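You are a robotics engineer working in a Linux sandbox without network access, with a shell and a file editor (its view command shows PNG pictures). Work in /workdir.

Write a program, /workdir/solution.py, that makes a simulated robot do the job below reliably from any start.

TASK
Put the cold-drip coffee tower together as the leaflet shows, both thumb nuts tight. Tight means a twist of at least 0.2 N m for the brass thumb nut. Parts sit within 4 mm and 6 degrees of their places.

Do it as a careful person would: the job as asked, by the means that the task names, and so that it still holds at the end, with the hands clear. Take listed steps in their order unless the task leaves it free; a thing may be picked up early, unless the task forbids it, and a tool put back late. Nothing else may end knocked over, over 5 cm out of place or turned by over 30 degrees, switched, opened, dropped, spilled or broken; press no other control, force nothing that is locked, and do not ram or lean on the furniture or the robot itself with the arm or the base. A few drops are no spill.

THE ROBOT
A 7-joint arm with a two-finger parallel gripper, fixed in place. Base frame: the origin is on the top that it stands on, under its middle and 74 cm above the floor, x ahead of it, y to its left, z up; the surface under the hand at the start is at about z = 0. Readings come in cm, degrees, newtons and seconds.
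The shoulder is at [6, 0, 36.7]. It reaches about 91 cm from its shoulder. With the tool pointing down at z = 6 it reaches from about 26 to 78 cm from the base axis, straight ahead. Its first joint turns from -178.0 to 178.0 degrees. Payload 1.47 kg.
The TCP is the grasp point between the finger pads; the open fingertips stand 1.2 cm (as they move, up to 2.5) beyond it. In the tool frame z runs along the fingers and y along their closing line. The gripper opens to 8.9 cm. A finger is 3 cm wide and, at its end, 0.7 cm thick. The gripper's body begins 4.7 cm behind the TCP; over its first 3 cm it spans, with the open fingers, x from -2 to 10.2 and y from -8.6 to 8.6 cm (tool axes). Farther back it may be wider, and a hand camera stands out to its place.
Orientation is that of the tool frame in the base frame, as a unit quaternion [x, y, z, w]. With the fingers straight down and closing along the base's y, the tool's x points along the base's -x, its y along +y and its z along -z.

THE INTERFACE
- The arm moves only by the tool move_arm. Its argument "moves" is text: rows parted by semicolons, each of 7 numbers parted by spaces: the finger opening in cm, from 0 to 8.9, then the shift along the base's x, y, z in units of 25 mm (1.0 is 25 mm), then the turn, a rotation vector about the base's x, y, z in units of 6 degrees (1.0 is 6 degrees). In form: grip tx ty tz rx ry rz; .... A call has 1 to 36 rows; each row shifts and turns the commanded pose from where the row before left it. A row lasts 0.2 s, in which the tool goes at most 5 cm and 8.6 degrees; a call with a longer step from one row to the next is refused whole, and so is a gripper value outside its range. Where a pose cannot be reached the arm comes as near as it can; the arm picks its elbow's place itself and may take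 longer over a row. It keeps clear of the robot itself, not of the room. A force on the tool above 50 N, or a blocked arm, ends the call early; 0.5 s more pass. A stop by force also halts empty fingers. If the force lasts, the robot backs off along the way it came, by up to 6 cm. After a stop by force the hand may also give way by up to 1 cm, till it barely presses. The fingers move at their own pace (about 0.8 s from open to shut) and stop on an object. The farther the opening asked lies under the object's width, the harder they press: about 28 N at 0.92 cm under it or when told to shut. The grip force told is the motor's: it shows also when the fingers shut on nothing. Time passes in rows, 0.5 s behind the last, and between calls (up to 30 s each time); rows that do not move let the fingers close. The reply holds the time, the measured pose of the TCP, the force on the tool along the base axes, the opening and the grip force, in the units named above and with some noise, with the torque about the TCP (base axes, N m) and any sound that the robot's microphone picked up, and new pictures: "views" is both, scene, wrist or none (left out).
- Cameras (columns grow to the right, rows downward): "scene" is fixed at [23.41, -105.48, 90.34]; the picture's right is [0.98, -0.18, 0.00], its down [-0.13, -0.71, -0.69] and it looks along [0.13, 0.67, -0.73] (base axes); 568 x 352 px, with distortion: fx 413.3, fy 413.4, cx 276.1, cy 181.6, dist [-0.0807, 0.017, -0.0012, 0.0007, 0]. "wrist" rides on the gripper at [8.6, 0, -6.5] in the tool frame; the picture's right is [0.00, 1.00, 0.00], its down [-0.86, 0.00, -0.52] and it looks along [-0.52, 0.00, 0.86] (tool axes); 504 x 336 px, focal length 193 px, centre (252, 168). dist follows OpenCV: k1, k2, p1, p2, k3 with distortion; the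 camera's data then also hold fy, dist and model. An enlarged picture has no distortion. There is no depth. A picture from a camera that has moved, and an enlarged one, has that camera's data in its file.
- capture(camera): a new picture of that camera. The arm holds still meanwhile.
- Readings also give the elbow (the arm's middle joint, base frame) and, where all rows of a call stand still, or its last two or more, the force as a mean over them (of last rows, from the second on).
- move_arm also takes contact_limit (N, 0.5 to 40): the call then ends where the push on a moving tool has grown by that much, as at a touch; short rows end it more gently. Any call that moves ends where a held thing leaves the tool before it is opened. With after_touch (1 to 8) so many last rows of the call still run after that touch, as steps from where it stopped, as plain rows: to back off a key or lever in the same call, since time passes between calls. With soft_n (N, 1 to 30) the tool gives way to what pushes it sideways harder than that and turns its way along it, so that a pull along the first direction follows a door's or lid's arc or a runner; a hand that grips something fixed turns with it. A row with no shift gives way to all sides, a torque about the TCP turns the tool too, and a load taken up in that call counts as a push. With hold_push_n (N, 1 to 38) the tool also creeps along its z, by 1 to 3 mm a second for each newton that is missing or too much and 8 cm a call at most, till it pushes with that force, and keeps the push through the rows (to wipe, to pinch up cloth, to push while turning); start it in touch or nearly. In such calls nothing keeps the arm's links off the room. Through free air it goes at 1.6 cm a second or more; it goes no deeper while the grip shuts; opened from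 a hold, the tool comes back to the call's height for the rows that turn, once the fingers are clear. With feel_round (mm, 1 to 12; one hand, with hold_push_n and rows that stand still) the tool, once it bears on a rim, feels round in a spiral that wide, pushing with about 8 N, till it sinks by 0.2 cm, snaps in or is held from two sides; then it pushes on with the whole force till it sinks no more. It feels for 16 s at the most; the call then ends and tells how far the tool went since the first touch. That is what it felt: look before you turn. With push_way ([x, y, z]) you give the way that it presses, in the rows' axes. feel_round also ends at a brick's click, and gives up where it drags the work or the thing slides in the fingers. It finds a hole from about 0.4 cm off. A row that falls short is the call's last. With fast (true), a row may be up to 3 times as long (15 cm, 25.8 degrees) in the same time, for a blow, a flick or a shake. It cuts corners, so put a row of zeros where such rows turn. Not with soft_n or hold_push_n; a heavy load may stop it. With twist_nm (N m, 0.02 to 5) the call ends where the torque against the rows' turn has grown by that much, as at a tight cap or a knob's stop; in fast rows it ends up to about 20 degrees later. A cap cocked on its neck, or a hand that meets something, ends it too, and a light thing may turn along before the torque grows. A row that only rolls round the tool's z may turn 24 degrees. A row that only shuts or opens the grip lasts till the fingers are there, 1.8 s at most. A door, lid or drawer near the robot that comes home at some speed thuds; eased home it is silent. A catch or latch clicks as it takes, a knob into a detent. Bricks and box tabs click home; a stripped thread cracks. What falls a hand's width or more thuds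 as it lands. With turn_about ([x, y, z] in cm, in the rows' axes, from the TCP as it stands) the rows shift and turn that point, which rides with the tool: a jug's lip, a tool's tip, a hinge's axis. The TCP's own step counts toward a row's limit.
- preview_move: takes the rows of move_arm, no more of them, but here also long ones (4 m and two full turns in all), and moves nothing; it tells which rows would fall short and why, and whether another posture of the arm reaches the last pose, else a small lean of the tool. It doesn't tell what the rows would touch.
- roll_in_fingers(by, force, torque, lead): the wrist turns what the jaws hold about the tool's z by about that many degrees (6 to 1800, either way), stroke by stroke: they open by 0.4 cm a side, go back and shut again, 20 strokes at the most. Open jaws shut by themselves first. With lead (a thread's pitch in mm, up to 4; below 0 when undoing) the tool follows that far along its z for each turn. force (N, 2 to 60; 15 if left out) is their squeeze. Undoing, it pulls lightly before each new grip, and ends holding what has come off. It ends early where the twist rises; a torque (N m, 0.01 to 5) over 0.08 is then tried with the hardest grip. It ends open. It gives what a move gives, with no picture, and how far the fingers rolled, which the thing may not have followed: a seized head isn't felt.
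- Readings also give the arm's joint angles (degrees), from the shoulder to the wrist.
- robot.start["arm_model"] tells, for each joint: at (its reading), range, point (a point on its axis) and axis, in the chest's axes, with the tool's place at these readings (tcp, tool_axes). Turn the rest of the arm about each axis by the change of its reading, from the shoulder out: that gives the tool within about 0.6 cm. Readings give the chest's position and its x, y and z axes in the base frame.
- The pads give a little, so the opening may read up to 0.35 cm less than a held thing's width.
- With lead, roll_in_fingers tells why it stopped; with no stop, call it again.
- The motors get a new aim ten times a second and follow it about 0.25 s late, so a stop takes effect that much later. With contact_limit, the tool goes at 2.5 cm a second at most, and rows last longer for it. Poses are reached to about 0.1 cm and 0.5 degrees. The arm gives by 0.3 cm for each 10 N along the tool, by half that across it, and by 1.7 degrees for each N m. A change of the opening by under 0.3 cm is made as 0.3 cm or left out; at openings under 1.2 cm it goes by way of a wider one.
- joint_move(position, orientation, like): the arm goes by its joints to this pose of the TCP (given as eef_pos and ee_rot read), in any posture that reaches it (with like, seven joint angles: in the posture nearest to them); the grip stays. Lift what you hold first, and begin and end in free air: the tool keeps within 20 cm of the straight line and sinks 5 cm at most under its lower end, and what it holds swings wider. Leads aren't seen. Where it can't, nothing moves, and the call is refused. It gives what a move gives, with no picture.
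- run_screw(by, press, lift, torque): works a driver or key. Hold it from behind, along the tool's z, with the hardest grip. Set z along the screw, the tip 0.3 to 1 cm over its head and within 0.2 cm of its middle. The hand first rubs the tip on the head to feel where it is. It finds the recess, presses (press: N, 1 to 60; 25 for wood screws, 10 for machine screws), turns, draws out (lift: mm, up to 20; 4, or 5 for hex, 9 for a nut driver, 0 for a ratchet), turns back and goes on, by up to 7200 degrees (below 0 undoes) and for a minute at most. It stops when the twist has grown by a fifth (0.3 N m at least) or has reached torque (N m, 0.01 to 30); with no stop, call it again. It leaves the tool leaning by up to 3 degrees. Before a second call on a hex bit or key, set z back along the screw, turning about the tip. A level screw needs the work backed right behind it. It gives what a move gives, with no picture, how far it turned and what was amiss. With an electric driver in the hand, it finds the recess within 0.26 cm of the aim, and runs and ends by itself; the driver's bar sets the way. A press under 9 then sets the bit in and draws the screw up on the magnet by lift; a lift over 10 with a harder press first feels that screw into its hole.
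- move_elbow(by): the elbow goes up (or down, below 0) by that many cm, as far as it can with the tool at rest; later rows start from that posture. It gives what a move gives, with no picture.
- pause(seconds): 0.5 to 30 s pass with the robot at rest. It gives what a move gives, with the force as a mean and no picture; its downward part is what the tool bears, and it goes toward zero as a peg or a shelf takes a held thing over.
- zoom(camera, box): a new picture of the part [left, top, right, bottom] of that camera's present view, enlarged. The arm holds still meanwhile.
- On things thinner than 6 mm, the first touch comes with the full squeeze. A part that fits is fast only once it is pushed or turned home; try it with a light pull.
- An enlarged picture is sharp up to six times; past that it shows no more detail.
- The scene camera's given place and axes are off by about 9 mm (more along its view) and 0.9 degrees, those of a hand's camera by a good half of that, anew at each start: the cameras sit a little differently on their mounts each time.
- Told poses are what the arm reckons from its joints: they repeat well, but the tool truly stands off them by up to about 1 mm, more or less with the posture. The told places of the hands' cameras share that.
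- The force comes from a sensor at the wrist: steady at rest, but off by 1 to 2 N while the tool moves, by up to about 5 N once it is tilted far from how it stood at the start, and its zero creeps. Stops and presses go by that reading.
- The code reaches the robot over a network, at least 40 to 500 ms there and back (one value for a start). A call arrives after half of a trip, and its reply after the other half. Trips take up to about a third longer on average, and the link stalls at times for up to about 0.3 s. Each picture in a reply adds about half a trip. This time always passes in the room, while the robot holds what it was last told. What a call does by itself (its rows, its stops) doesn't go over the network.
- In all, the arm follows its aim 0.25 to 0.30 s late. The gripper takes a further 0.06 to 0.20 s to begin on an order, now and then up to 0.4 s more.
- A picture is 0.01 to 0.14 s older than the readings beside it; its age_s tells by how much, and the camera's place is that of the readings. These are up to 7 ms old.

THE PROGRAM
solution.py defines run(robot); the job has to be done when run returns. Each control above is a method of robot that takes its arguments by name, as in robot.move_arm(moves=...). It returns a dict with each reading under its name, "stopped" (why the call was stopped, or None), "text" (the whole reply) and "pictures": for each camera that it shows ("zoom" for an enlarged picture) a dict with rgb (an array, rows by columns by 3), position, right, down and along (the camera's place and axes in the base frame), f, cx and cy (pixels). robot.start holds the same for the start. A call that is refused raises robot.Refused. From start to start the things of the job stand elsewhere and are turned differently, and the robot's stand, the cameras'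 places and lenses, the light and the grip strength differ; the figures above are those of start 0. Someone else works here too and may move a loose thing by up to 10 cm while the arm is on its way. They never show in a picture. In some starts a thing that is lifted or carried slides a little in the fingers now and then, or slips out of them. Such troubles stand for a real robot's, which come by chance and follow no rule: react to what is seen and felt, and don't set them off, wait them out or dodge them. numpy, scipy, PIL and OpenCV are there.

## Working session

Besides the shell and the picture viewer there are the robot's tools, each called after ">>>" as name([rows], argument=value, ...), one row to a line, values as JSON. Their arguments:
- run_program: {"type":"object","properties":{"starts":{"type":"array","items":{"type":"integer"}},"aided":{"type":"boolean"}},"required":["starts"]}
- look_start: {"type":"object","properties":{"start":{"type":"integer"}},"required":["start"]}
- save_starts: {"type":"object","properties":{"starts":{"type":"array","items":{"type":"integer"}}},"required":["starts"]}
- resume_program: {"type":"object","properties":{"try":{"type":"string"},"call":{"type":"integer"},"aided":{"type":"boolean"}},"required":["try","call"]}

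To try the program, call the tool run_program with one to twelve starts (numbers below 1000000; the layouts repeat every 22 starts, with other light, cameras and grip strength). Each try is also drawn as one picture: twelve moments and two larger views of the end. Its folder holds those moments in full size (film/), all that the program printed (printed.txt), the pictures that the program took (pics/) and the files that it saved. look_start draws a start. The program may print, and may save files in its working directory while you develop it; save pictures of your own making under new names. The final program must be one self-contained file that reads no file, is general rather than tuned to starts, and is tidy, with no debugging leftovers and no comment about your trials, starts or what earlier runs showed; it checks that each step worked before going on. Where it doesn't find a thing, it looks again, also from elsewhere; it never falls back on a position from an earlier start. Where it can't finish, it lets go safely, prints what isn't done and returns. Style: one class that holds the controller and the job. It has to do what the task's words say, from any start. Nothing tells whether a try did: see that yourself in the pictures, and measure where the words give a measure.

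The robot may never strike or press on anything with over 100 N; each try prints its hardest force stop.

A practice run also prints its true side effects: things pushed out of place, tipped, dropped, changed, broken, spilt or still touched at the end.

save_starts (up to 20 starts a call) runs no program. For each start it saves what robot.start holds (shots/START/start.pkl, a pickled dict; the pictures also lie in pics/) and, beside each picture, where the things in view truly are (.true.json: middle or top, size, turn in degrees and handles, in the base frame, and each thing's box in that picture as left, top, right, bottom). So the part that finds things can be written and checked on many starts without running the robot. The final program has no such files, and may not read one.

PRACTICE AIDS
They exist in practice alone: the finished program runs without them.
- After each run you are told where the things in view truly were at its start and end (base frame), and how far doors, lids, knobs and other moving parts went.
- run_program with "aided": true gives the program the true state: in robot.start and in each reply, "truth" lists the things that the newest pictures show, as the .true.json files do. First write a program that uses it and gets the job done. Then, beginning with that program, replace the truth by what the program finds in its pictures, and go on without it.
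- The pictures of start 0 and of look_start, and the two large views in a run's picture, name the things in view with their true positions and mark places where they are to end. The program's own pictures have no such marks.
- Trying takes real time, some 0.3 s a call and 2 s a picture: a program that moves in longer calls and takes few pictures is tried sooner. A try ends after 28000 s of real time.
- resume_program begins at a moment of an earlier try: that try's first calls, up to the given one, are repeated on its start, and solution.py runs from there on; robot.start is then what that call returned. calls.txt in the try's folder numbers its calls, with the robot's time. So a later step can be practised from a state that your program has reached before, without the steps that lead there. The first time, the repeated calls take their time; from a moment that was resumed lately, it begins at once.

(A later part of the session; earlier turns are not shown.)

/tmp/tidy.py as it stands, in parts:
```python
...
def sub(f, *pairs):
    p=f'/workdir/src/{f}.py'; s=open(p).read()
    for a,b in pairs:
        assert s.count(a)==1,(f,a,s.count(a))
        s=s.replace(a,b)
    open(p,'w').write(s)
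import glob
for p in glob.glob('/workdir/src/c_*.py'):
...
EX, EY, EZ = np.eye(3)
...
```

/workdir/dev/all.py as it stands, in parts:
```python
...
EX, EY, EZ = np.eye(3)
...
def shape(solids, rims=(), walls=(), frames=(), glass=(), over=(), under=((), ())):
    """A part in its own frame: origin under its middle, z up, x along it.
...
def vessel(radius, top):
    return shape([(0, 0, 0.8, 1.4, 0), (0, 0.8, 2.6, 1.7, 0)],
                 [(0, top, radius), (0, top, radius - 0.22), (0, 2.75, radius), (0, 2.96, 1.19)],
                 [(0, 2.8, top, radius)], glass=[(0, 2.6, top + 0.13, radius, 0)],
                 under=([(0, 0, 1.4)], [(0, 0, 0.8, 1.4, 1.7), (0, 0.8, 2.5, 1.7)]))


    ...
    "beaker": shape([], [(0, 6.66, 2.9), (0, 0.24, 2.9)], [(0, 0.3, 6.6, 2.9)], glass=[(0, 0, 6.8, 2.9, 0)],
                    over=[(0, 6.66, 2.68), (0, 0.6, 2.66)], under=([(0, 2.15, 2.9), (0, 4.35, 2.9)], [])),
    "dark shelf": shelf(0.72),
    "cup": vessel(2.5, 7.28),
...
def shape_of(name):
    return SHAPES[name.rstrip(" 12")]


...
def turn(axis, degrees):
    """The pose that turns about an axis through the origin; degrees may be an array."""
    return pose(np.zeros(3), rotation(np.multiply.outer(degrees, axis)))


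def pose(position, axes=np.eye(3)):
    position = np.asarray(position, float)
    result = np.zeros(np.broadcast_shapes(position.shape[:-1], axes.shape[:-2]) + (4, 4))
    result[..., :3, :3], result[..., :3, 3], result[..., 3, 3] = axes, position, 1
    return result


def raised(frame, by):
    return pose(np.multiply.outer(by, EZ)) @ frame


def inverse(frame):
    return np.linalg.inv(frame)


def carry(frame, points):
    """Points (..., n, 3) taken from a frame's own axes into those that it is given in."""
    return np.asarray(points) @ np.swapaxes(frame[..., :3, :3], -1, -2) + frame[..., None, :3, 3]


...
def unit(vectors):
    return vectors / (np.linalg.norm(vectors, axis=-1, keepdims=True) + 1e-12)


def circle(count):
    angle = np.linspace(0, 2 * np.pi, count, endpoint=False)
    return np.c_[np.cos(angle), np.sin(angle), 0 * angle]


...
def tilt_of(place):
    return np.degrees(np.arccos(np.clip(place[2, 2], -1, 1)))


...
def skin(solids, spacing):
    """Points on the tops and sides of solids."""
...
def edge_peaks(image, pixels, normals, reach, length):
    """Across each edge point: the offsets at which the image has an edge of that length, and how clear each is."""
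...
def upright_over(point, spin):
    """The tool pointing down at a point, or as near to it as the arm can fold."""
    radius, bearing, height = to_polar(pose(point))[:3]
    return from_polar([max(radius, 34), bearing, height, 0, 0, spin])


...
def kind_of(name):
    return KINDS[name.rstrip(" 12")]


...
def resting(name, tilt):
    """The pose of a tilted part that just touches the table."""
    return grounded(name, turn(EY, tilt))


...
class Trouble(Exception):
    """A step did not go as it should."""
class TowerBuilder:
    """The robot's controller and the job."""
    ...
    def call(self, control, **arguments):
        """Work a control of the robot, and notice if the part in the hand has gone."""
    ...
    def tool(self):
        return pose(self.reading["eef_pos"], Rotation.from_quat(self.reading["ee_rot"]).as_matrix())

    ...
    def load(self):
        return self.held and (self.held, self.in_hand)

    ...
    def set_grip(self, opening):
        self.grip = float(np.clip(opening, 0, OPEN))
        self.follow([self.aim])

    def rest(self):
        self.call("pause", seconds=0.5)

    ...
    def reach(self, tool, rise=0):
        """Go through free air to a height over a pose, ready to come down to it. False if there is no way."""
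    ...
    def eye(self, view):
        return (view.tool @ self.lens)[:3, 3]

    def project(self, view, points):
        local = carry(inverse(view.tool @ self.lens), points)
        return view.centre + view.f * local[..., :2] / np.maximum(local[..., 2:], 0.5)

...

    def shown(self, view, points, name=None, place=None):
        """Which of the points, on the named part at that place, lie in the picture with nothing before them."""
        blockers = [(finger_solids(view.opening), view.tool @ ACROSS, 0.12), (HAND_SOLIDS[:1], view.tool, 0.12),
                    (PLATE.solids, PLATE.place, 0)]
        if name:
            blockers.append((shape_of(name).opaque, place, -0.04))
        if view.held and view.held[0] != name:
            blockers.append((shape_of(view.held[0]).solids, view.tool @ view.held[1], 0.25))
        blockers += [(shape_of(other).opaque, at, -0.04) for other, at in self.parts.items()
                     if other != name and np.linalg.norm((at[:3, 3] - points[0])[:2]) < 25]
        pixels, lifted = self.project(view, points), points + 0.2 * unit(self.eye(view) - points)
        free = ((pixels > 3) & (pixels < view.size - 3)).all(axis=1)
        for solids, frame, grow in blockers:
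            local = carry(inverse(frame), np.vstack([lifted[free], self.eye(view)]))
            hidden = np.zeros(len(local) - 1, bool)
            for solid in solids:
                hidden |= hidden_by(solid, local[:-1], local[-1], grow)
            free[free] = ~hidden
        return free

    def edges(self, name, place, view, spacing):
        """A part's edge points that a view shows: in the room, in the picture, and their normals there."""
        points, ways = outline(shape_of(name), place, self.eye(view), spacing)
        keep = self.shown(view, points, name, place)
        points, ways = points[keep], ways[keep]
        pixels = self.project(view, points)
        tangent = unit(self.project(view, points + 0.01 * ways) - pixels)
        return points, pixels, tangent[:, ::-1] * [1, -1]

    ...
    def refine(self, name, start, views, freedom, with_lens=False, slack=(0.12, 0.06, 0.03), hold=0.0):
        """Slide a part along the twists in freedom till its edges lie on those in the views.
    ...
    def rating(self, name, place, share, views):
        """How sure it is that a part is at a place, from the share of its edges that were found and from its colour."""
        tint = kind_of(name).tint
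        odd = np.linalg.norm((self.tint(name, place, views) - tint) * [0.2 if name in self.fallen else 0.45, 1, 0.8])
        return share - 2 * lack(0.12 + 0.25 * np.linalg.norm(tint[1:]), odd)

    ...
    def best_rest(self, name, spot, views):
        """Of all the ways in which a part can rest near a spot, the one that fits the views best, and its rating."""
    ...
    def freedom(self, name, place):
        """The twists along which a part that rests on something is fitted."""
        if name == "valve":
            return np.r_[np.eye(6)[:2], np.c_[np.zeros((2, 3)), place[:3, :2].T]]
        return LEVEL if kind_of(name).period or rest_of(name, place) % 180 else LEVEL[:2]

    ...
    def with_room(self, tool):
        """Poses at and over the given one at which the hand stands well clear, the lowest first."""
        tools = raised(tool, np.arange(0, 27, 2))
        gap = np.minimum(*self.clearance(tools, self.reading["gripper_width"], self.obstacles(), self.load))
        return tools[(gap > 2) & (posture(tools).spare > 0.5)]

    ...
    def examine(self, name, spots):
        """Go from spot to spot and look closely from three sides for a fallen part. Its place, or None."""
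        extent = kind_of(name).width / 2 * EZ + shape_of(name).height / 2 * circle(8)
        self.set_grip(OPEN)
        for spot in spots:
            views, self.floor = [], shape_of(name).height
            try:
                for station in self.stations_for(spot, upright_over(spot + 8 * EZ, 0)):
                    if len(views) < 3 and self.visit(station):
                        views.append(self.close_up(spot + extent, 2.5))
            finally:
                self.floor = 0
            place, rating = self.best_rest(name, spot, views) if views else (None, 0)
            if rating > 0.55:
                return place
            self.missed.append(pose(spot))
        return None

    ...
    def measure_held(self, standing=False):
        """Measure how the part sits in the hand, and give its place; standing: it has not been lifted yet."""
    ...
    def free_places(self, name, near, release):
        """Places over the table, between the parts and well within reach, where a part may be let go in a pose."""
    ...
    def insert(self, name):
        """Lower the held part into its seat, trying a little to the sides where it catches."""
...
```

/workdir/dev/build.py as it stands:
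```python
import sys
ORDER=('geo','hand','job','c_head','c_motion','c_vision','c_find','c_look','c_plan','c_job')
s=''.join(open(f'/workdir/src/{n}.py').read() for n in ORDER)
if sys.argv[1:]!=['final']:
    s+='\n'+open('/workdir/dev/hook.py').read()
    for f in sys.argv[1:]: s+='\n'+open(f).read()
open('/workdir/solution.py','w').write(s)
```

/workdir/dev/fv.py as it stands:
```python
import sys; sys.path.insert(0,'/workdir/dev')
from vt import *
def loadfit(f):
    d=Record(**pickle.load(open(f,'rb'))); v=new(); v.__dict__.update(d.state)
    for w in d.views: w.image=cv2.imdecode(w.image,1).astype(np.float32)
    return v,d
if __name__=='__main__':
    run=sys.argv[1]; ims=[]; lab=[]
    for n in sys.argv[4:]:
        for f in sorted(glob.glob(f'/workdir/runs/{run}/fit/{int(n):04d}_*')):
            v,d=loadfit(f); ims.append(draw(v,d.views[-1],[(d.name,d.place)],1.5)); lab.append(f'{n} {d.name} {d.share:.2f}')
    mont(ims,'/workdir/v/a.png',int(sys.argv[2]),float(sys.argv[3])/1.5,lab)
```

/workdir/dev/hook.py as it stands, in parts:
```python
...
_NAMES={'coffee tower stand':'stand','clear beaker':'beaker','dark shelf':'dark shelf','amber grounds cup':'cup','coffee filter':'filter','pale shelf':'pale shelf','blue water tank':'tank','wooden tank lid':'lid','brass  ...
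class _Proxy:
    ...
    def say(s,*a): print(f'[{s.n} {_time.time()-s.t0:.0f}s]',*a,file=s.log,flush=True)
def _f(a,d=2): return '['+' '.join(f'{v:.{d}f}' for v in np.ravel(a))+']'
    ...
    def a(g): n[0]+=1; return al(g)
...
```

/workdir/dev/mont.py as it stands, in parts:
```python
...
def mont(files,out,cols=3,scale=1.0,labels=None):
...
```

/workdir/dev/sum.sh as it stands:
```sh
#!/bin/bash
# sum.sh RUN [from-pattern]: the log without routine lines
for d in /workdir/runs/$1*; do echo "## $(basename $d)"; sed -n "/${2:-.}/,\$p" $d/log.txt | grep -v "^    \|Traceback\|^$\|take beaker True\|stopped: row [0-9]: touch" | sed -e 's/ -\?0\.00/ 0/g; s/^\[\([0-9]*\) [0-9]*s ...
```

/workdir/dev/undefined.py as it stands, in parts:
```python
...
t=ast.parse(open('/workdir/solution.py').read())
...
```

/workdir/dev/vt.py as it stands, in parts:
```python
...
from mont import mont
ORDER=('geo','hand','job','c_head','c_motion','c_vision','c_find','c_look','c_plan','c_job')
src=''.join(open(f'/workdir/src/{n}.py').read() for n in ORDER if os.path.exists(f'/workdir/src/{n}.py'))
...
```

View /workdir/v/a.png

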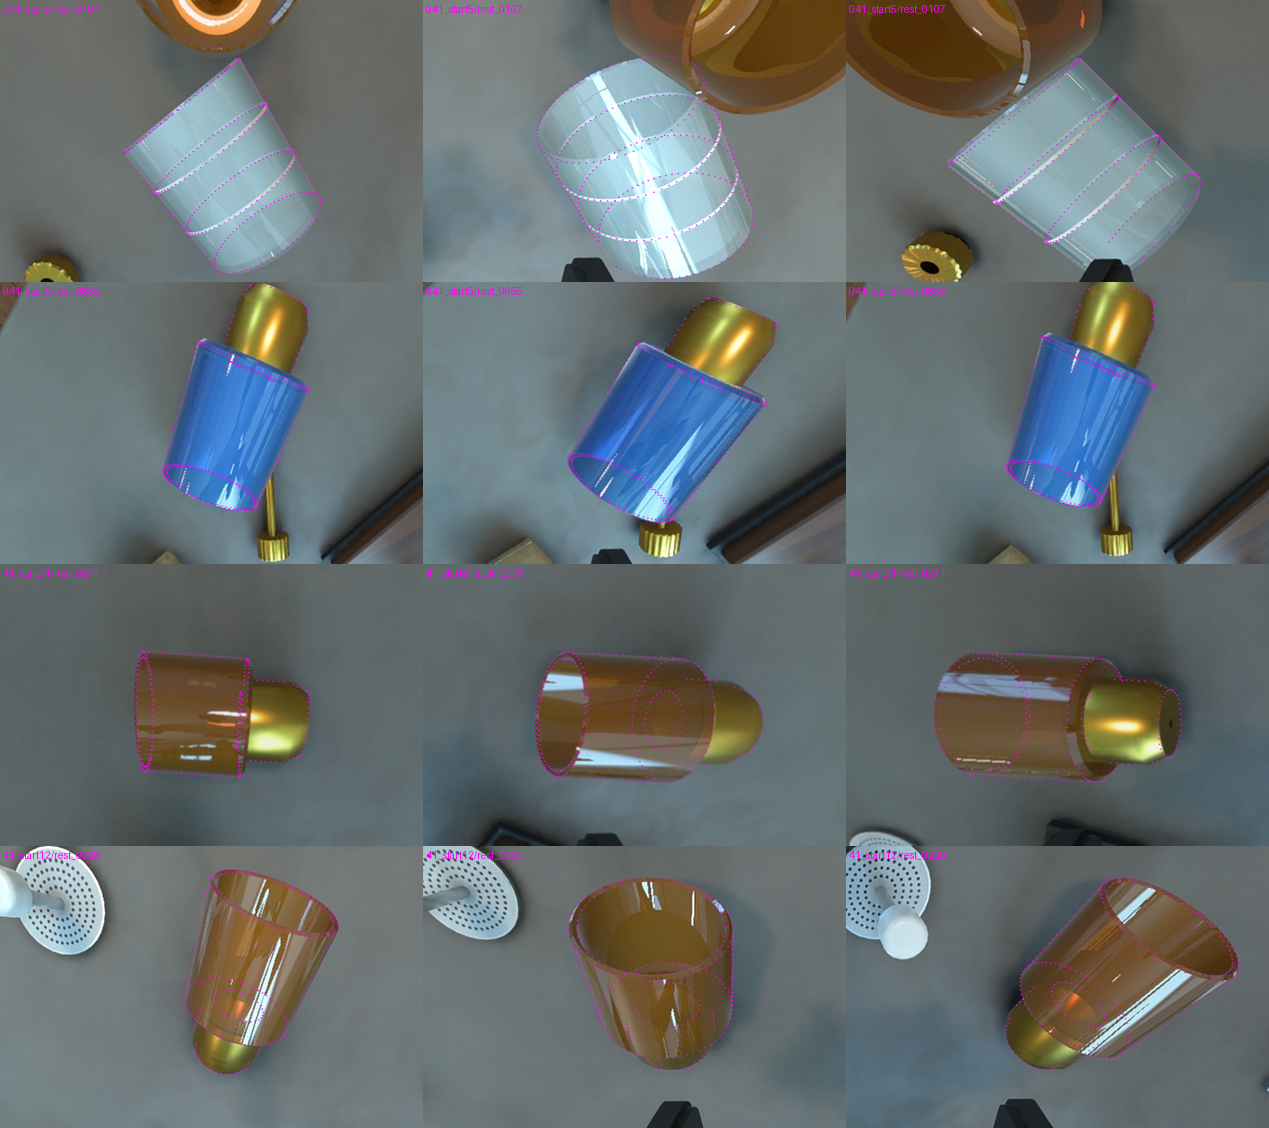

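```bash
cd /workdir; cat > /tmp/r4.py <<'E'
import sys; sys.path.insert(0,'/workdir/dev')
from fv import *
ims=[];lab=[]
for f,k in (('041_start5/rest_0107',0),('041_start5/rest_0107',1),('041_start5/rest_0107',2),('037_start31/rest_0121',0),('037_start31/rest_0121',1),('037_start31/rest_0818',2)):
    v,d=loadfit(glob.glob('/workdir/runs/'+f+'*')[0]); w=d.views[k]
    px=v.project(w,carry(d.place,skin(shape_of('beaker').solids,1.))); c=(px.min(0)+px.max(0))/2; h=np.ptp(px,axis=0).max()/2+10; s=420/(2*h)
    im=cv2.warpAffine(w.image,np.array([[s,0,210-s*c[0]],[0,s,210-s*c[1]]]),(420,420),flags=cv2.INTER_CUBIC); im=np.clip((im-70)*1.5,0,255).astype(np.uint8)
    o=(v.project(w,d.place[None,:3,3])[0]-c)*s+210; cv2.circle(im,tuple(int(x) for x in o),4,(255,0,0),-1)
    ims.append(im); lab.append(f[-20:])
mont(ims,'/workdir/v/a.png',3,1,lab)
E
rm -f v/a.png; python3 /tmp/r4.py
```

```text
(no output)
```

View /workdir/v/a.png

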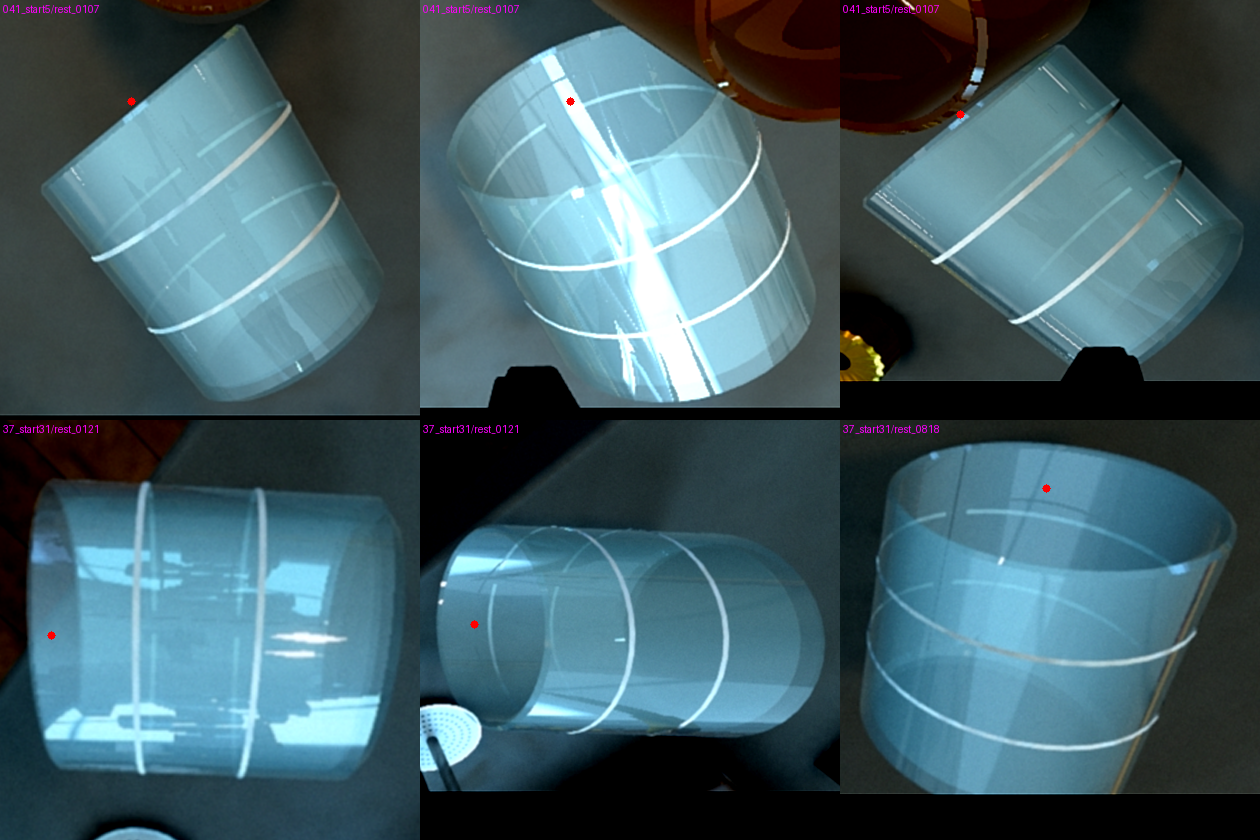

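```bash
cd /workdir; cat > /tmp/r5.py <<'E'
import sys; sys.path.insert(0,'/workdir/dev')
from fv import *
def cases(name):
    out=[]
    for f in sorted(glob.glob(f'/workdir/runs/0[34]*/rest_*{name}.pkl')+glob.glob(f'/workdir/runs/0[34]*/fit/*{name}.pkl')):
        d=pickle.load(open(f,'rb'))
        if d['place'] is not None and 45<tilt_of(d['place'])<120 and d['state']['held'] is None: out.append(f)
    return out
def response(v,w,place,z,r,n=60):
    ring=circle(n); L=z*EZ+r*ring; P=carry(place,L); e=carry(inverse(place),[v.eye(w)])[0]
    keep=v.shown(w,P,'beaker',place); px=v.project(w,P); t=unit(v.project(w,P+.01*np.cross(EZ,ring)@place[:3,:3].T)-px); nr=t[:,::-1]*[1,-1]
    sc=w.f/carry(inverse(w.tool@v.lens),P)[:,2]; sp=np.maximum(.03*sc,.6)
    off,cl=edge_peaks(w.image,px,nr,np.ceil(2.5*sp.max()),max(3,.22*np.median(sc)))
    fo=np.minimum(2*(cl*np.exp(-.5*(off/sp[:,None])**2)).max(axis=1),1)
    near=((e-L)[:,:2]*L[:,:2]).sum(1)>0
    return fo,keep,near,e
if __name__=='__main__':
    name=sys.argv[1]; items=[]
    for f in cases(name):
        v,d=loadfit(f); pl=d.place
        for w in d.views:
            p,sh=v.refine(name,pl,[w],v.freedom(name,pl),slack=(.12,.06,.03))
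            if sh>float(sys.argv[2]): items.append((v,w,p@pose(6.9*EZ)@turn(EX,180) if name=='beaker' else p))
    items=items[::max(1,len(items)//24)]; print(len(items),'views')
    H=shape_of(name).height; zs=np.r_[np.arange(-.1,H+.25,.04)]; rs=np.arange(.9,3.05,.06); M=np.zeros((2,len(rs),len(zs))); C=M+1e-6
    for v,w,p in items:
        for i,r in enumerate(rs):
            for j,z in enumerate(zs):
                if not(z<.9 or 2.1<z<3.1 or z>H-.5 or abs(r-kind_of(name).width/2)<.04) or (z>3.1 and r<2.1) or (name=='beaker' and r<2.3) or (name!='beaker' and z<2 and r>1.9): continue
                fo,keep,near,e=response(v,w,p,z,r,30)
                for k,m in enumerate((keep&near,keep&~near)): M[k,i,j]+=fo[m].sum(); C[k,i,j]+=m.sum()
    R=M/C; im=cv2.resize((np.vstack([R[0][::-1],R[1][::-1]])*255).astype(np.uint8),None,fx=5,fy=6,interpolation=cv2.INTER_NEAREST); cv2.imwrite(f'/workdir/v/scan_{name}.png',im)
    for k in (0,1):
        pk=(R[k]==ndimage.maximum_filter(R[k],(5,5)))&(R[k]>.4)
        print('near' if k==0 else 'far',sorted([(round(float(zs[j]),2),round(float(rs[i]),2),round(float(R[k,i,j]),2)) for i,j in np.argwhere(pk)]))
E
export OMP_NUM_THREADS=1; (python3 /tmp/r5.py beaker 0.62 > /tmp/o1.txt 2>&1; python3 /tmp/r5.py tank 0.5 >> /tmp/o1.txt 2>&1) & sleep 3; python3 /tmp/r5.py cup 0.5; wait; cat /tmp/o1.txt
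```

```text
24 views
near [(-0.02, 1.38, 0.78), (0.26, 1.56, 0.56), (0.46, 1.68, 0.59), (0.58, 1.74, 0.6), (2.54, 1.8, 0.47), (2.54, 2.34, 0.68), (2.78, 2.52, 0.85), (2.9, 1.14, 0.44), (7.1, 2.28, 0.53), (7.26, 2.52, 0.79), (7.38, 2.4, 0.81)]
far [(2.54, 1.2, 0.49), (7.3, 2.46, 0.71)]
30 views
near [(-0.06, 2.58, 0.71), (0.26, 2.94, 0.81), (0.34, 2.52, 0.66), (0.54, 2.7, 0.66), (0.66, 2.94, 0.45), (2.54, 2.94, 0.94), (2.7, 2.94, 0.89), (4.74, 2.94, 0.92), (4.9, 2.94, 0.9), (6.66, 2.88, 0.76)]
far [(0.22, 2.88, 0.49), (0.38, 2.46, 0.53), (2.54, 2.94, 0.68), (2.7, 2.88, 0.67), (4.74, 2.94, 0.64), (4.9, 2.88, 0.56), (6.66, 2.4, 0.41), (6.74, 2.76, 0.54)]
29 views
near [(-0.02, 1.38, 0.82), (0.62, 1.74, 0.45), (2.46, 0.9, 0.48), (2.5, 1.98, 0.46), (2.54, 1.74, 0.46), (2.54, 2.7, 0.73), (2.58, 1.2, 0.45), (2.66, 0.9, 0.45), (2.66, 1.68, 0.46), (2.7, 2.22, 0.42), (2.74, 2.88, 0.82), (2.9, 1.14, 0.53), (2.94, 2.22, 0.42), (3.06, 2.64, 0.56), (9.06, 2.88, 0.83)]
far [(2.34, 1.14, 0.43), (2.54, 1.74, 0.42), (2.58, 1.08, 0.43), (2.98, 1.08, 0.44), (8.94, 2.34, 0.41), (9.06, 2.88, 0.55)]
```

```bash
cd /workdir; cat > /tmp/e5.py <<'E'
exec(open('/tmp/tidy.py').read().split('import glob')[0])
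sub('geo',('''    return shape([(0, 0, 0.8, 1.4, 0), (0, 0.8, 2.6, 1.7, 0)],
                 [(0, top, radius), (0, top, radius - 0.22), (0, 2.75, radius), (0, 2.96, 1.19)],
                 [(0, 2.8, top, radius)], glass=[(0, 2.6, top + 0.13, radius, 0)],
''','''    return shape([(0, 0, 0.8, 1.4, 0), (0, 0.8, 2.6, 1.7, 0)], [(0, top, radius), (0, 2.75, radius)],
                 [(0, 2.8, top, radius)], glass=[(0, 2.6, top + 0.13, radius, 0)],
                 over=[(0, top, radius - 0.22), (0, 2.96, 1.19)],
'''),
('''over=[(0, 6.66, 2.68), (0, 0.6, 2.66)], under=([(0, 2.15, 2.9), (0, 4.35, 2.9)], [])),''',
'''over=[(0, 6.66, 2.68), (0, 0.6, 2.66)],
                    under=([(0, -0.04, 2.6)] + [(0, z, 2.92) for z in (2.54, 2.7, 4.74, 4.9)], [])),'''))
sub('c_vision',('''        if name:
            blockers.append((shape_of(name).opaque, place, -0.04))
''','''        if name:  # little shows through both walls of a glass that lies on its side
            blockers.append((shape_of(name).solids if tilt_of(place) > 45 else shape_of(name).opaque, place, -0.04))
'''))
E
python3 /tmp/e5.py; cat > /tmp/r6.py <<'E'
import sys; sys.path.insert(0,'/tmp')
from r5 import *
name=sys.argv[1]; out=[]
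for f in cases(name):
    v,d=loadfit(f)
    if 'fit/' in f:
        p=d.place@pose(6.9*EZ)@turn(EX,180) if name=='beaker' else d.place
        out.append(round(v.refine(name,p,d.views[-1:],v.freedom(name,p),hold=2)[1],2))
print(name,'single views',sorted(out)[::max(1,len(out)//25)])
for f in sorted(glob.glob(f'/workdir/runs/0[34]*/rest_*{name}.pkl'))[::int(sys.argv[2])]:
    v,d=loadfit(f); old=v.rating(name,d.place,1,d.views)
    pl,r=v.best_rest(name,d.spot,d.views); fl=pl@pose(shape_of(name).height*EZ)@turn(EX,180)
    r2=max(v.refine(name,fl@pose(dz*EZ),d.views,v.freedom(name,fl),slack=(.25,.12,.06,.04))[1] for dz in(-.6,-.3,0,.3,.6)) if name=='beaker' and r>.5 and tilt_of(pl)>45 else 0
    print(f.split('/')[-2][:11],f[-14-len(name)+5:-5-len(name)],f'{r:.2f} t{tilt_of(pl):.0f}',f'flip {r2:.2f} same {pl[:3,2]@d.place[:3,2]:.0f}' if r2 else '',end=' | ')
E
export OMP_NUM_THREADS=1; (timeout 570 python3 /tmp/r6.py beaker 2 > /tmp/o1.txt 2>&1; ) & sleep 3; timeout 280 python3 /tmp/r6.py cup 3; echo; timeout 280 python3 /tmp/r6.py tank 7; wait; echo; cat /tmp/o1.txt
```

```text
cup single views [0.55, 0.64, 0.65, 0.65, 0.66, 0.67, 0.68, 0.69, 0.69, 0.69, 0.7, 0.71, 0.73, 0.73, 0.74, 0.74, 0.77, 0.78, 0.78, 0.78, 0.78, 0.79, 0.8, 0.8, 0.81, 0.81, 0.83, 0.86, 0.89, 0.9, 0.9, 0.92, 0.93]
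037_start26 0217 0.82 t90  | 037_start26 0303 0.86 t90  | 041_start12 0272 0.81 t68  | 041_start31 0271 0.74 t90  | 041_start31 0361 0.75 t90  | 041_start38 0315 0.76 t90  | 
tank single views [0.22, 0.29, 0.31, 0.32, 0.41, 0.43, 0.71, 0.71, 0.72, 0.73, 0.77, 0.77, 0.78, 0.79, 0.8, 0.81, 0.82, 0.82, 0.84, 0.85]
037_start30 0385 0.85 t0  | 037_start38 0575 -0.15 t59  | 037_start38 0780 -0.16 t59  | 037_start38 0948 -0.19 t59  | 037_start38 1159 -0.13 t59  | 041_start31 0794 -0.19 t59  | 041_start31 0997 -0.17 t59  | 041_start31 1138 -0.06 t90  | 041_start31 1349 -0.21 t59  | 041_start31 1516 -0.19 t90  | 041_start38 0840 -0.17 t90  | 041_start38 0967 -0.13 t90  | 041_start38 1186 -0.15 t90  | 041_start38 1356 -0.09 t59  | 041_start38 1550 -0.10 t90  | 041_start5 0655 0.36 t90  | 
beaker single views [0.7, 0.71, 0.75, 0.76, 0.77, 0.77, 0.83, 0.83, 0.85, 0.86, 0.87, 0.87, 0.88, 0.88, 0.88, 0.88, 0.88, 0.88, 0.89, 0.89, 0.89, 0.89]
037_start26 0108 0.90 t0  | 037_start31 0130 0.18 t90  | 037_start31 0165 0.71 t90 flip 0.56 same -1 | 037_start31 0186 0.16 t90  | 037_start31 0253 0.29 t90  | 037_start31 0350 0.17 t90  | 037_start31 0372 0.29 t90  | 037_start31 0408 0.15 t90  | 037_start31 0467 0.22 t90  | 037_start31 0488 0.22 t90  | 037_start31 0589 0.66 t90 flip 0.53 same -1 | 037_start31 0628 0.32 t90  | 037_start31 0697 0.24 t90  | 037_start31 0720 0.24 t90  | 037_start31 0818 0.90 t90 flip 0.70 same -1 | 041_start31 0103 0.85 t0  | 041_start38 0114 0.28 t90  | 041_start5 0107 0.90 t90 flip 0.70 same -1 | 
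```

```bash
cd /workdir; cat > /tmp/e6.py <<'E'
exec(open('/tmp/tidy.py').read().split('import glob')[0])
sub('c_vision',('''        if name:  # little shows through both walls of a glass that lies on its side
            blockers.append((shape_of(name).solids if tilt_of(place) > 45 else shape_of(name).opaque, place, -0.04))
''','''        if name:
            blockers.append((shape_of(name).opaque if see_through else shape_of(name).solids, place, -0.04))
'''),('name=None, place=None):','name=None, place=None, see_through=True):'),
('''        keep = self.shown(view, points, name, place)
''','''        keep = self.shown(view, points, name, place, tilt_of(place) < 45)  # little shows through a lying glass
'''))
E
python3 /tmp/e6.py; cat > /tmp/r7.py <<'E'
import sys; sys.path.insert(0,'/tmp')
from r5 import *
for f in cases('tank'):
    v,d=loadfit(f)
    if 'fit/' in f:
        s=v.refine('tank',d.place,d.views[-1:],v.freedom('tank',d.place),hold=2)[1]
        if s<.6: print(f[14:],round(s,2),round(d.share,2))
for f in ['041_start5/rest_0655','041_start5/rest_0683','041_start31/rest_0271','041_start12/rest_0229','041_start5/rest_0107']:
    v,d=loadfit(glob.glob('/workdir/runs/'+f+'*')[0]); print(f,round(v.best_rest(d.name,d.spot,d.views)[1],2))
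E
python3 /tmp/r7.py; for s in 38 31; do N=400 W=150 dev/sum.sh 041_start$s =tank | sed 's/\(90.0 \)\{3,\}/90x /g' | grep -A16 "=tank"; done;  N=400 W=150 dev/sum.sh 041_start38 "DROP tank" | head -20;  N=400 W=150 dev/sum.sh 041_start31 "===== tank" | head -12
```

```text
041_start12/fit/0808_tank.pkl 0.41 0.29
041_start12/fit/0816_tank.pkl 0.43 0.36
041_start12/fit/0850_tank.pkl 0.22 0.17
041_start12/fit/0858_tank.pkl 0.31 0.25
041_start38/fit/0799_tank.pkl 0.32 0.25
041_start38/fit/0807_tank.pkl 0.29 0.24
041_start5/rest_0655 0.83
041_start5/rest_0683 0.8
041_start31/rest_0271 0.74
041_start12/rest_0229 0.83
041_start5/rest_0107 0.9
## 041_start38
762 DROP tank [36 35 18] tilt 51 -> [([40.9, 28.6, 3.5], 59)]
762 TROUBLE dropped [39 31 23]
776 patches [42 27 0] [26 44 0] [22 45 0]
787 best_rest tank q0.67 tilt 59 views 3
787 relocate tank [38.5 31.8 1.2] tilt 59
794 inspect tank True q0.62 [0.01 -0.04 -0.44]
799 inspect tank False q0.26 [0.00 0 0] TRUTH-ERR [-0.3 -1.1 0.8] tilt -31
800 take tank False F0.0
807 inspect tank False q0.26 [0.00 0 0] TRUTH-ERR [-0.3 -1.1 0.8] tilt -31
820 patches [43 29 0] [26 44 0] [47 18 0]
830 best_rest tank q0.54 tilt 90 views 3
840 best_rest tank q-0.21 tilt 90 views 3
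854 best_rest tank q-0.11 tilt 90 views 3
866 patches [43 29 0] [17 44 0] [23 34 0]
878 best_rest tank q0.54 tilt 90 views 3
888 best_rest tank q-0.22 tilt 59 views 3
897 best_rest tank q-0.15 tilt 90 views 3
937 patches [43 29 0] [21 45 0] [42 44 0]
948 best_rest tank q0.55 tilt 90 views 3
## 041_start31
717=tank 
731   stopped: row 8: the held thing left the tool [33.67, 44.71, 15.12]
731 TROUBLE the tank slipped out of the fingers [34 45 15]
732   SOUND crash
743 patches [26 44 0] [21 45 0] [14 44 0]
753 best_rest tank q-0.25 tilt 90 views 3
763 best_rest tank q-0.29 tilt 90 views 3
772 best_rest tank q-0.26 tilt 90 views 3
784 patches [34 46 0] [34 24 0] [39 46 0]
794 best_rest tank q-0.19 tilt 90 views 3
809 best_rest tank q0.04 tilt 90 views 3
```

```bash
cd /workdir; cat > /tmp/e7.py <<'E'
exec(open('/tmp/tidy.py').read().split('import glob')[0])
sub('c_look',('upright_over(spot + 8 * EZ, 0)','upright_over(spot + 8 * EZ, 45)'))
E
python3 /tmp/e7.py; cat > dev/x_drop3.py <<'E'
# experiment: let parts fall once
_take=TowerBuilder.take; _dropped=set()
def _take2(s,name,plan):
    r=_take(s,name,plan)
    rng=np.random.default_rng(int(abs(s.tool[0,3])*1000))
    if r and name not in _dropped and (_dropped.add(name) or rng.random()<(.9 if name in('beaker','cup','tank') else .35)):
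        if rng.random()<.65:
            place=s.free_places(name,s.measure_held(),np.eye(4))[0]; h,t=rng.uniform(3,14),rng.uniform(20,65)*('shelf' not in name)
            for k in range(6):
                tool=raised(place,h+2*k)@turn(EZ,rng.uniform(0,360))@turn(EY,t)@(resting(name,82.5) if name=='valve' else np.eye(4))@inverse(s.in_hand)
                if len(s.with_room(tool)) and s.reach(s.with_room(tool)[0]): break
        s.rest(); at=s.tool@s.in_hand; w=s.width; s.held=None; s.set_grip(w+1.5); s.call('pause',seconds=2); s.robot.capture(camera='scene')
        ts=[t for t in s.robot.truth if _NAMES.get(t['name'])==name.rstrip(' 12') and t['centre'][2]<20]
        s.robot.say('DROP',name,_f(at[:3,3],0),f'tilt {tilt_of(at):.0f} ->',[(t['centre'],t.get('tilt',0)) for t in ts])
        s.lost=at; s.fallen.add(name); raise Trouble('dropped')
    return r
TowerBuilder.take=_take2
E
python3 dev/build.py dev/x_drop3.py; python3 dev/undefined.py | head -1; cat > dev/short.sh <<'E'
#!/bin/bash
N=${N:-400} W=${W:-110} /workdir/dev/sum.sh "$@" | sed 's/\(90.0 \)\{3,\}/90x /g' | grep -v "TROUBLE dropped\|SOUND thud\|survey lens.*missing set()\|reach FAILED \[31 1" | awk '/ patches /{next} / best_rest /{b=b" "$(NF-4)"t"$(NF-2); next} / choose_grasp /{g=g" g"$(NF>6?(($4=="cost")?$5:$6):NF); next} {if (b||g) print "   ",b,g; b="";g=""; print}' | head -${H:-150}
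E
chmod +x dev/short.sh
```

```text
undefined set()
```

>>> run_program(starts=[5,12,0,3,7,18], aided=true)

```text
start 5: the program ran to its end; ended at 2026 s after 1085 calls; force stops 0; side effects: none; picture: runs/042_start5/film.png
truly, at the start (base frame, cm): coffee tower stand middle [44.4, -18.5, 12.1], turned -40.0 degrees; clear beaker middle [60.3, -13.2, 3.4], turned 36.0 degrees; dark shelf middle [67.7, -41.4, 0.7], turned 110.0 degrees; amber grounds cup middle [76.6, -21.6, 3.7], turned 116.0 degrees; coffee filter middle [54.6, 0.6, 3.0], turned -117.0 degrees; pale shelf middle [21.9, 2.0, 0.7], turned 118.0 degrees; blue water tank middle [48.4, 4.3, 4.6], turned 45.0 degrees; wooden tank lid middle [26.1, 18.9, 1.0], turned -145.0 degrees; brass drip valve middle [45.7, -3.2, 0.8], turned 88.0 degrees; brass thumb nut middle [52.1, -10.9, 0.8], turned 164.0 degrees; brass thumb nut middle [67.0, -8.8, 0.8], turned -111.0 degrees; wooden valve holder middle [37.6, 4.1, 2.0], turned 131.0 degrees
truly, at the end (base frame, cm): coffee tower stand middle [44.4, -18.5, 12.1], turned -40.0 degrees; clear beaker middle [44.4, -18.5, 5.8], turned 31.0 degrees; dark shelf middle [44.4, -18.6, 12.1], turned 140.0 degrees; blue water tank middle [44.6, -18.5, 24.8], turned 118.0 degrees; wooden tank lid middle [44.5, -18.5, 29.7], turned -87.0 degrees; brass drip valve middle [44.4, -18.5, 27.8], turned 53.0 degrees
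Trying again: dropped.
Trying again: dropped.
Trying again: dropped.
Trying again: dropped.
Trying again: dropped.
Trying again: dropped.
The tower is together and both nuts are tight.

start 12: the program ran to its end; ended at 1896 s after 977 calls; force stops 0; side effects: none; picture: runs/042_start12/film.png
truly, at the start (base frame, cm): coffee tower stand middle [10.4, -28.1, 12.1], turned 6.0 degrees; clear beaker middle [37.0, -28.5, 3.4], turned -97.0 degrees; dark shelf middle [14.5, -58.4, 0.7], turned 71.0 degrees; amber grounds cup middle [18.3, -42.6, 3.7], turned -176.0 degrees; coffee filter middle [27.8, -52.3, 3.0], turned 62.0 degrees; pale shelf middle [26.5, -21.4, 0.7], turned -91.0 degrees; blue water tank middle [31.0, -6.5, 4.6], turned -91.0 degrees; wooden tank lid middle [27.4, 10.2, 1.0], turned -151.0 degrees; brass drip valve middle [35.6, -14.7, 0.7], turned 70.0 degrees; brass thumb nut middle [34.3, -20.9, 0.8], turned -37.0 degrees; brass thumb nut middle [33.8, -40.5, 0.8], turned -78.0 degrees
truly, at the end (base frame, cm): coffee tower stand middle [10.4, -28.0, 12.1], turned 7.0 degrees; clear beaker middle [10.5, -28.1, 5.8], turned 124.0 degrees; dark shelf middle [10.4, -28.1, 12.1], turned 7.0 degrees; amber grounds cup middle [10.4, -28.1, 13.9], turned -132.0 degrees; pale shelf middle [10.4, -28.1, 22.1], turned -174.0 degrees; blue water tank middle [10.4, -28.1, 24.8], turned -155.0 degrees; wooden tank lid middle [10.4, -28.1, 29.7], turned -176.0 degrees; brass drip valve middle [10.4, -28.0, 27.8], turned -160.0 degrees; brass thumb nut middle [3.7, -28.8, 23.6], turned -131.0 degrees; brass thumb nut middle [17.2, -27.2, 23.6], turned -3.0 degrees; leaflet middle [-4.6, -69.1, 13.3], turned 90.0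 degrees
Trying again: dropped.
Trying again: the beaker can't be put in its seat as it is held.
Trying again: dropped.
Trying again: dropped.
Trying again: dropped.
Trying again: dropped.
The tower is together and both nuts are tight.

start 0: the program ran to its end; ended at 1902 s after 1037 calls; force stops 0; side effects: none; picture: runs/042_start0/film.png
truly, at the start (base frame, cm): coffee tower stand middle [44.1, -34.7, 12.1], turned -40.0 degrees; clear beaker middle [20.6, -28.3, 3.4], turned -139.0 degrees; dark shelf middle [24.4, -8.8, 0.7], turned 6.0 degrees; amber grounds cup middle [26.2, -40.3, 3.7], turned 59.0 degrees; coffee filter middle [34.4, -43.2, 3.0], turned 123.0 degrees; pale shelf middle [64.7, -45.8, 0.7], turned -26.0 degrees; blue water tank middle [37.3, -53.7, 4.6], turned 146.0 degrees; wooden tank lid middle [54.1, -51.5, 1.0], turned -138.0 degrees; brass drip valve middle [58.2, -63.3, 0.7], turned 170.0 degrees; brass thumb nut middle [29.5, -47.0, 0.8], turned 146.0 degrees; brass thumb nut middle [57.7, -31.0, 0.8], turned 131.0 degrees; wooden valve holder middle [48.4, -61.9, 2.0], turned -40.0 degrees
truly, at the end (base frame, cm): coffee tower stand middle [44.2, -34.7, 12.1], turned -40.0 degrees; clear beaker middle [44.2, -34.8, 5.8], turned 151.0 degrees; dark shelf middle [44.2, -34.7, 12.1], turned 140.0 degrees; amber grounds cup middle [44.2, -34.7, 13.9], turned 23.0 degrees; coffee filter middle [44.2, -34.7, 16.2], turned 143.0 degrees; pale shelf middle [44.2, -34.6, 22.1], turned 140.0 degrees; blue water tank middle [44.2, -34.7, 24.8], turned 165.0 degrees; wooden tank lid middle [44.2, -34.7, 29.7], turned -26.0 degrees; brass drip valve middle [44.2, -34.6, 27.8], turned -54.0 degrees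; brass thumb nut middle [49.4, -39.1, 23.6], turned 55.0 degrees; brass thumb nut middle [39.0, -30.3, 23.6], turned 168.0 degrees; leaflet middle [39.0, 13.9, 13.3], turned -52.0 degrees
Trying again: dropped.
Trying again: dropped.
Trying again: the dark shelf slipped out of the fingers.
Trying again: dropped.
Trying again: dropped.
Trying again: dropped.
Trying again: the nut 1 slipped out of the fingers.
Trying again: dropped.
The tower is together and both nuts are tight.

start 3: the program ran to its end; ended at 1610 s after 1132 calls; force stops 0; side effects: drip cup broken; picture: runs/042_start3/film.png
truly, at the start (base frame, cm): coffee tower stand middle [43.1, 20.4, 12.1], turned 81.0 degrees; clear beaker middle [36.7, 37.4, 3.4], turned 44.0 degrees; dark shelf middle [77.1, 24.2, 0.7], turned -155.0 degrees; amber grounds cup middle [81.0, 37.1, 3.7], turned 122.0 degrees; coffee filter middle [67.0, 37.1, 3.0], turned -89.0 degrees; pale shelf middle [22.5, 8.8, 0.7], turned -180.0 degrees; blue water tank middle [55.4, 40.6, 4.6], turned -72.0 degrees; wooden tank lid middle [25.7, 21.3, 1.0], turned -137.0 degrees; brass drip valve middle [26.9, 45.0, 2.7], turned 158.0 degrees; brass thumb nut middle [58.5, 22.0, 0.8], turned -96.0 degrees; brass thumb nut middle [64.3, 31.0, 0.8], turned 177.0 degrees; leaflet middle [70.7, -8.2, 13.3], turned -171.0 degrees
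truly, at the end (base frame, cm): coffee tower stand middle [43.1, 20.4, 12.1], turned 81.0 degrees; clear beaker middle [43.1, 20.4, 5.8], turned 40.0 degrees; dark shelf middle [43.1, 20.4, 12.1], turned -99.0 degrees; amber grounds cup middle [485.8, 197.3, -6071.3], turned -46.0 degrees; coffee filter middle [67.0, 37.1, 3.0], turned -89.0 degrees; pale shelf middle [22.5, 8.8, 0.7], turned -180.0 degrees; blue water tank middle [55.5, 40.6, 4.6], turned -75.0 degrees; wooden tank lid middle [25.7, 21.3, 1.0], turned -137.0 degrees; brass drip valve middle [26.9, 45.0, 2.7], turned 158.0 degrees; brass thumb nut middle [58.5, 22.0, 0.8], turned -96.0 degrees; brass thumb nut middle [64.3, 31.0, 0.8], turned 177.0 degrees
Trying again: dropped.
Trying again: dropped.
Trying again: dropped.
Trying again: the cup was not found.
Trying again: the cup was not found.
Trying again: the cup was not found.
Trying again: the cup was not found.
Trying again: the cup was not found.
Trying again: the cup was not found.
Trying again: the cup was not found.
Giving up: the cup could not be fitted.
Not done: cup, filter, pale shelf, nut 1, nut 2, tank, lid, valve.

start 7: the program ran to its end; ended at 1723 s after 878 calls; force stops 0; side effects: none; picture: runs/042_start7/film.png
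truly, at the start (base frame, cm): coffee tower stand middle [48.3, -17.4, 12.1], turned 131.0 degrees; clear beaker middle [40.0, -35.9, 3.4], turned 29.0 degrees; dark shelf middle [75.1, -32.3, 0.7], turned 20.0 degrees; amber grounds cup middle [67.8, -18.0, 3.7], turned 139.0 degrees; coffee filter middle [72.3, -10.5, 3.0], turned 173.0 degrees; pale shelf middle [36.2, 2.4, 0.7], turned 133.0 degrees; blue water tank middle [60.9, -7.4, 4.6], turned -110.0 degrees; wooden tank lid middle [52.2, 1.6, 1.0], turned -42.0 degrees; brass drip valve middle [30.2, 17.3, 0.7], turned 84.0 degrees; brass thumb nut middle [47.1, -31.7, 0.8], turned -83.0 degrees; brass thumb nut middle [32.4, -20.3, 0.8], turned 114.0 degrees; wooden valve holder middle [43.5, 12.4, 2.0], turned 140.0 degrees; red strainer middle [18.0, 33.6, 2.5], turned 135.0 degrees; tall bamboo post middle [9.2, 26.9, 9.4], turned 140.0 degrees
truly, at the end (base frame, cm): coffee tower stand middle [48.2, -17.4, 12.1], turned 130.0 degrees; clear beaker middle [48.3, -17.4, 5.8], turned 51.0 degrees; dark shelf middle [48.3, -17.4, 12.1], turned -50.0 degrees; amber grounds cup middle [48.3, -17.3, 13.9], turned 134.0 degrees; pale shelf middle [48.3, -17.4, 22.1], turned -50.0 degrees; blue water tank middle [48.3, -17.4, 24.8], turned -127.0 degrees; wooden tank lid middle [48.3, -17.3, 29.7], turned -44.0 degrees; brass drip valve middle [48.2, -17.3, 27.8], turned -156.0 degrees; brass thumb nut middle [52.7, -22.5, 23.6], turned 2.0 degrees; brass thumb nut middle [43.8, -12.2, 23.6], turned 87.0 degrees
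Trying again: dropped.
Trying again: dropped.
Trying again: dropped.
Trying again: dropped.
Trying again: dropped.
The tower is together and both nuts are tight.

start 18: the program ran to its end; ended at 1704 s after 887 calls; force stops 0; side effects: none; picture: runs/042_start18/film.png
truly, at the start (base frame, cm): coffee tower stand middle [39.6, -6.3, 12.1], turned 66.0 degrees; clear beaker middle [71.6, -14.2, 3.4], turned 87.0 degrees; dark shelf middle [52.4, -24.5, 0.7], turned -60.0 degrees; amber grounds cup middle [59.6, -13.5, 3.7], turned 131.0 degrees; coffee filter middle [58.8, 1.0, 3.0], turned 67.0 degrees; pale shelf middle [20.5, 16.2, 0.7], turned 115.0 degrees; blue water tank middle [35.1, 9.8, 4.6], turned -132.0 degrees; wooden tank lid middle [25.2, 29.5, 1.0], turned -152.0 degrees; brass drip valve middle [41.1, 19.1, 0.7], turned 154.0 degrees; brass thumb nut middle [62.0, -34.8, 0.8], turned 82.0 degrees; brass thumb nut middle [43.4, 11.1, 0.8], turned -58.0 degrees; wooden valve holder middle [32.9, 23.0, 2.0], turned 140.0 degrees
truly, at the end (base frame, cm): coffee tower stand middle [39.5, -6.3, 12.1], turned 66.0 degrees; clear beaker middle [39.5, -6.2, 5.8], turned 111.0 degrees; dark shelf middle [39.6, -6.2, 12.1], turned 66.0 degrees; amber grounds cup middle [39.7, -6.3, 13.9], turned -88.0 degrees; pale shelf middle [39.6, -6.3, 22.1], turned 66.0 degrees; blue water tank middle [39.6, -6.2, 24.8], turned 170.0 degrees; wooden tank lid middle [39.6, -6.2, 29.7], turned -123.0 degrees; brass drip valve middle [39.6, -6.2, 27.8], turned 3.0 degrees; brass thumb nut middle [42.3, 0.0, 23.6], turned 58.0 degrees
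Trying again: dropped.
Trying again: dropped.
Trying again: dropped.
Trying again: dropped.
Trying again: the lid slipped out of the fingers.
The tower is together and both nuts are tight.
```

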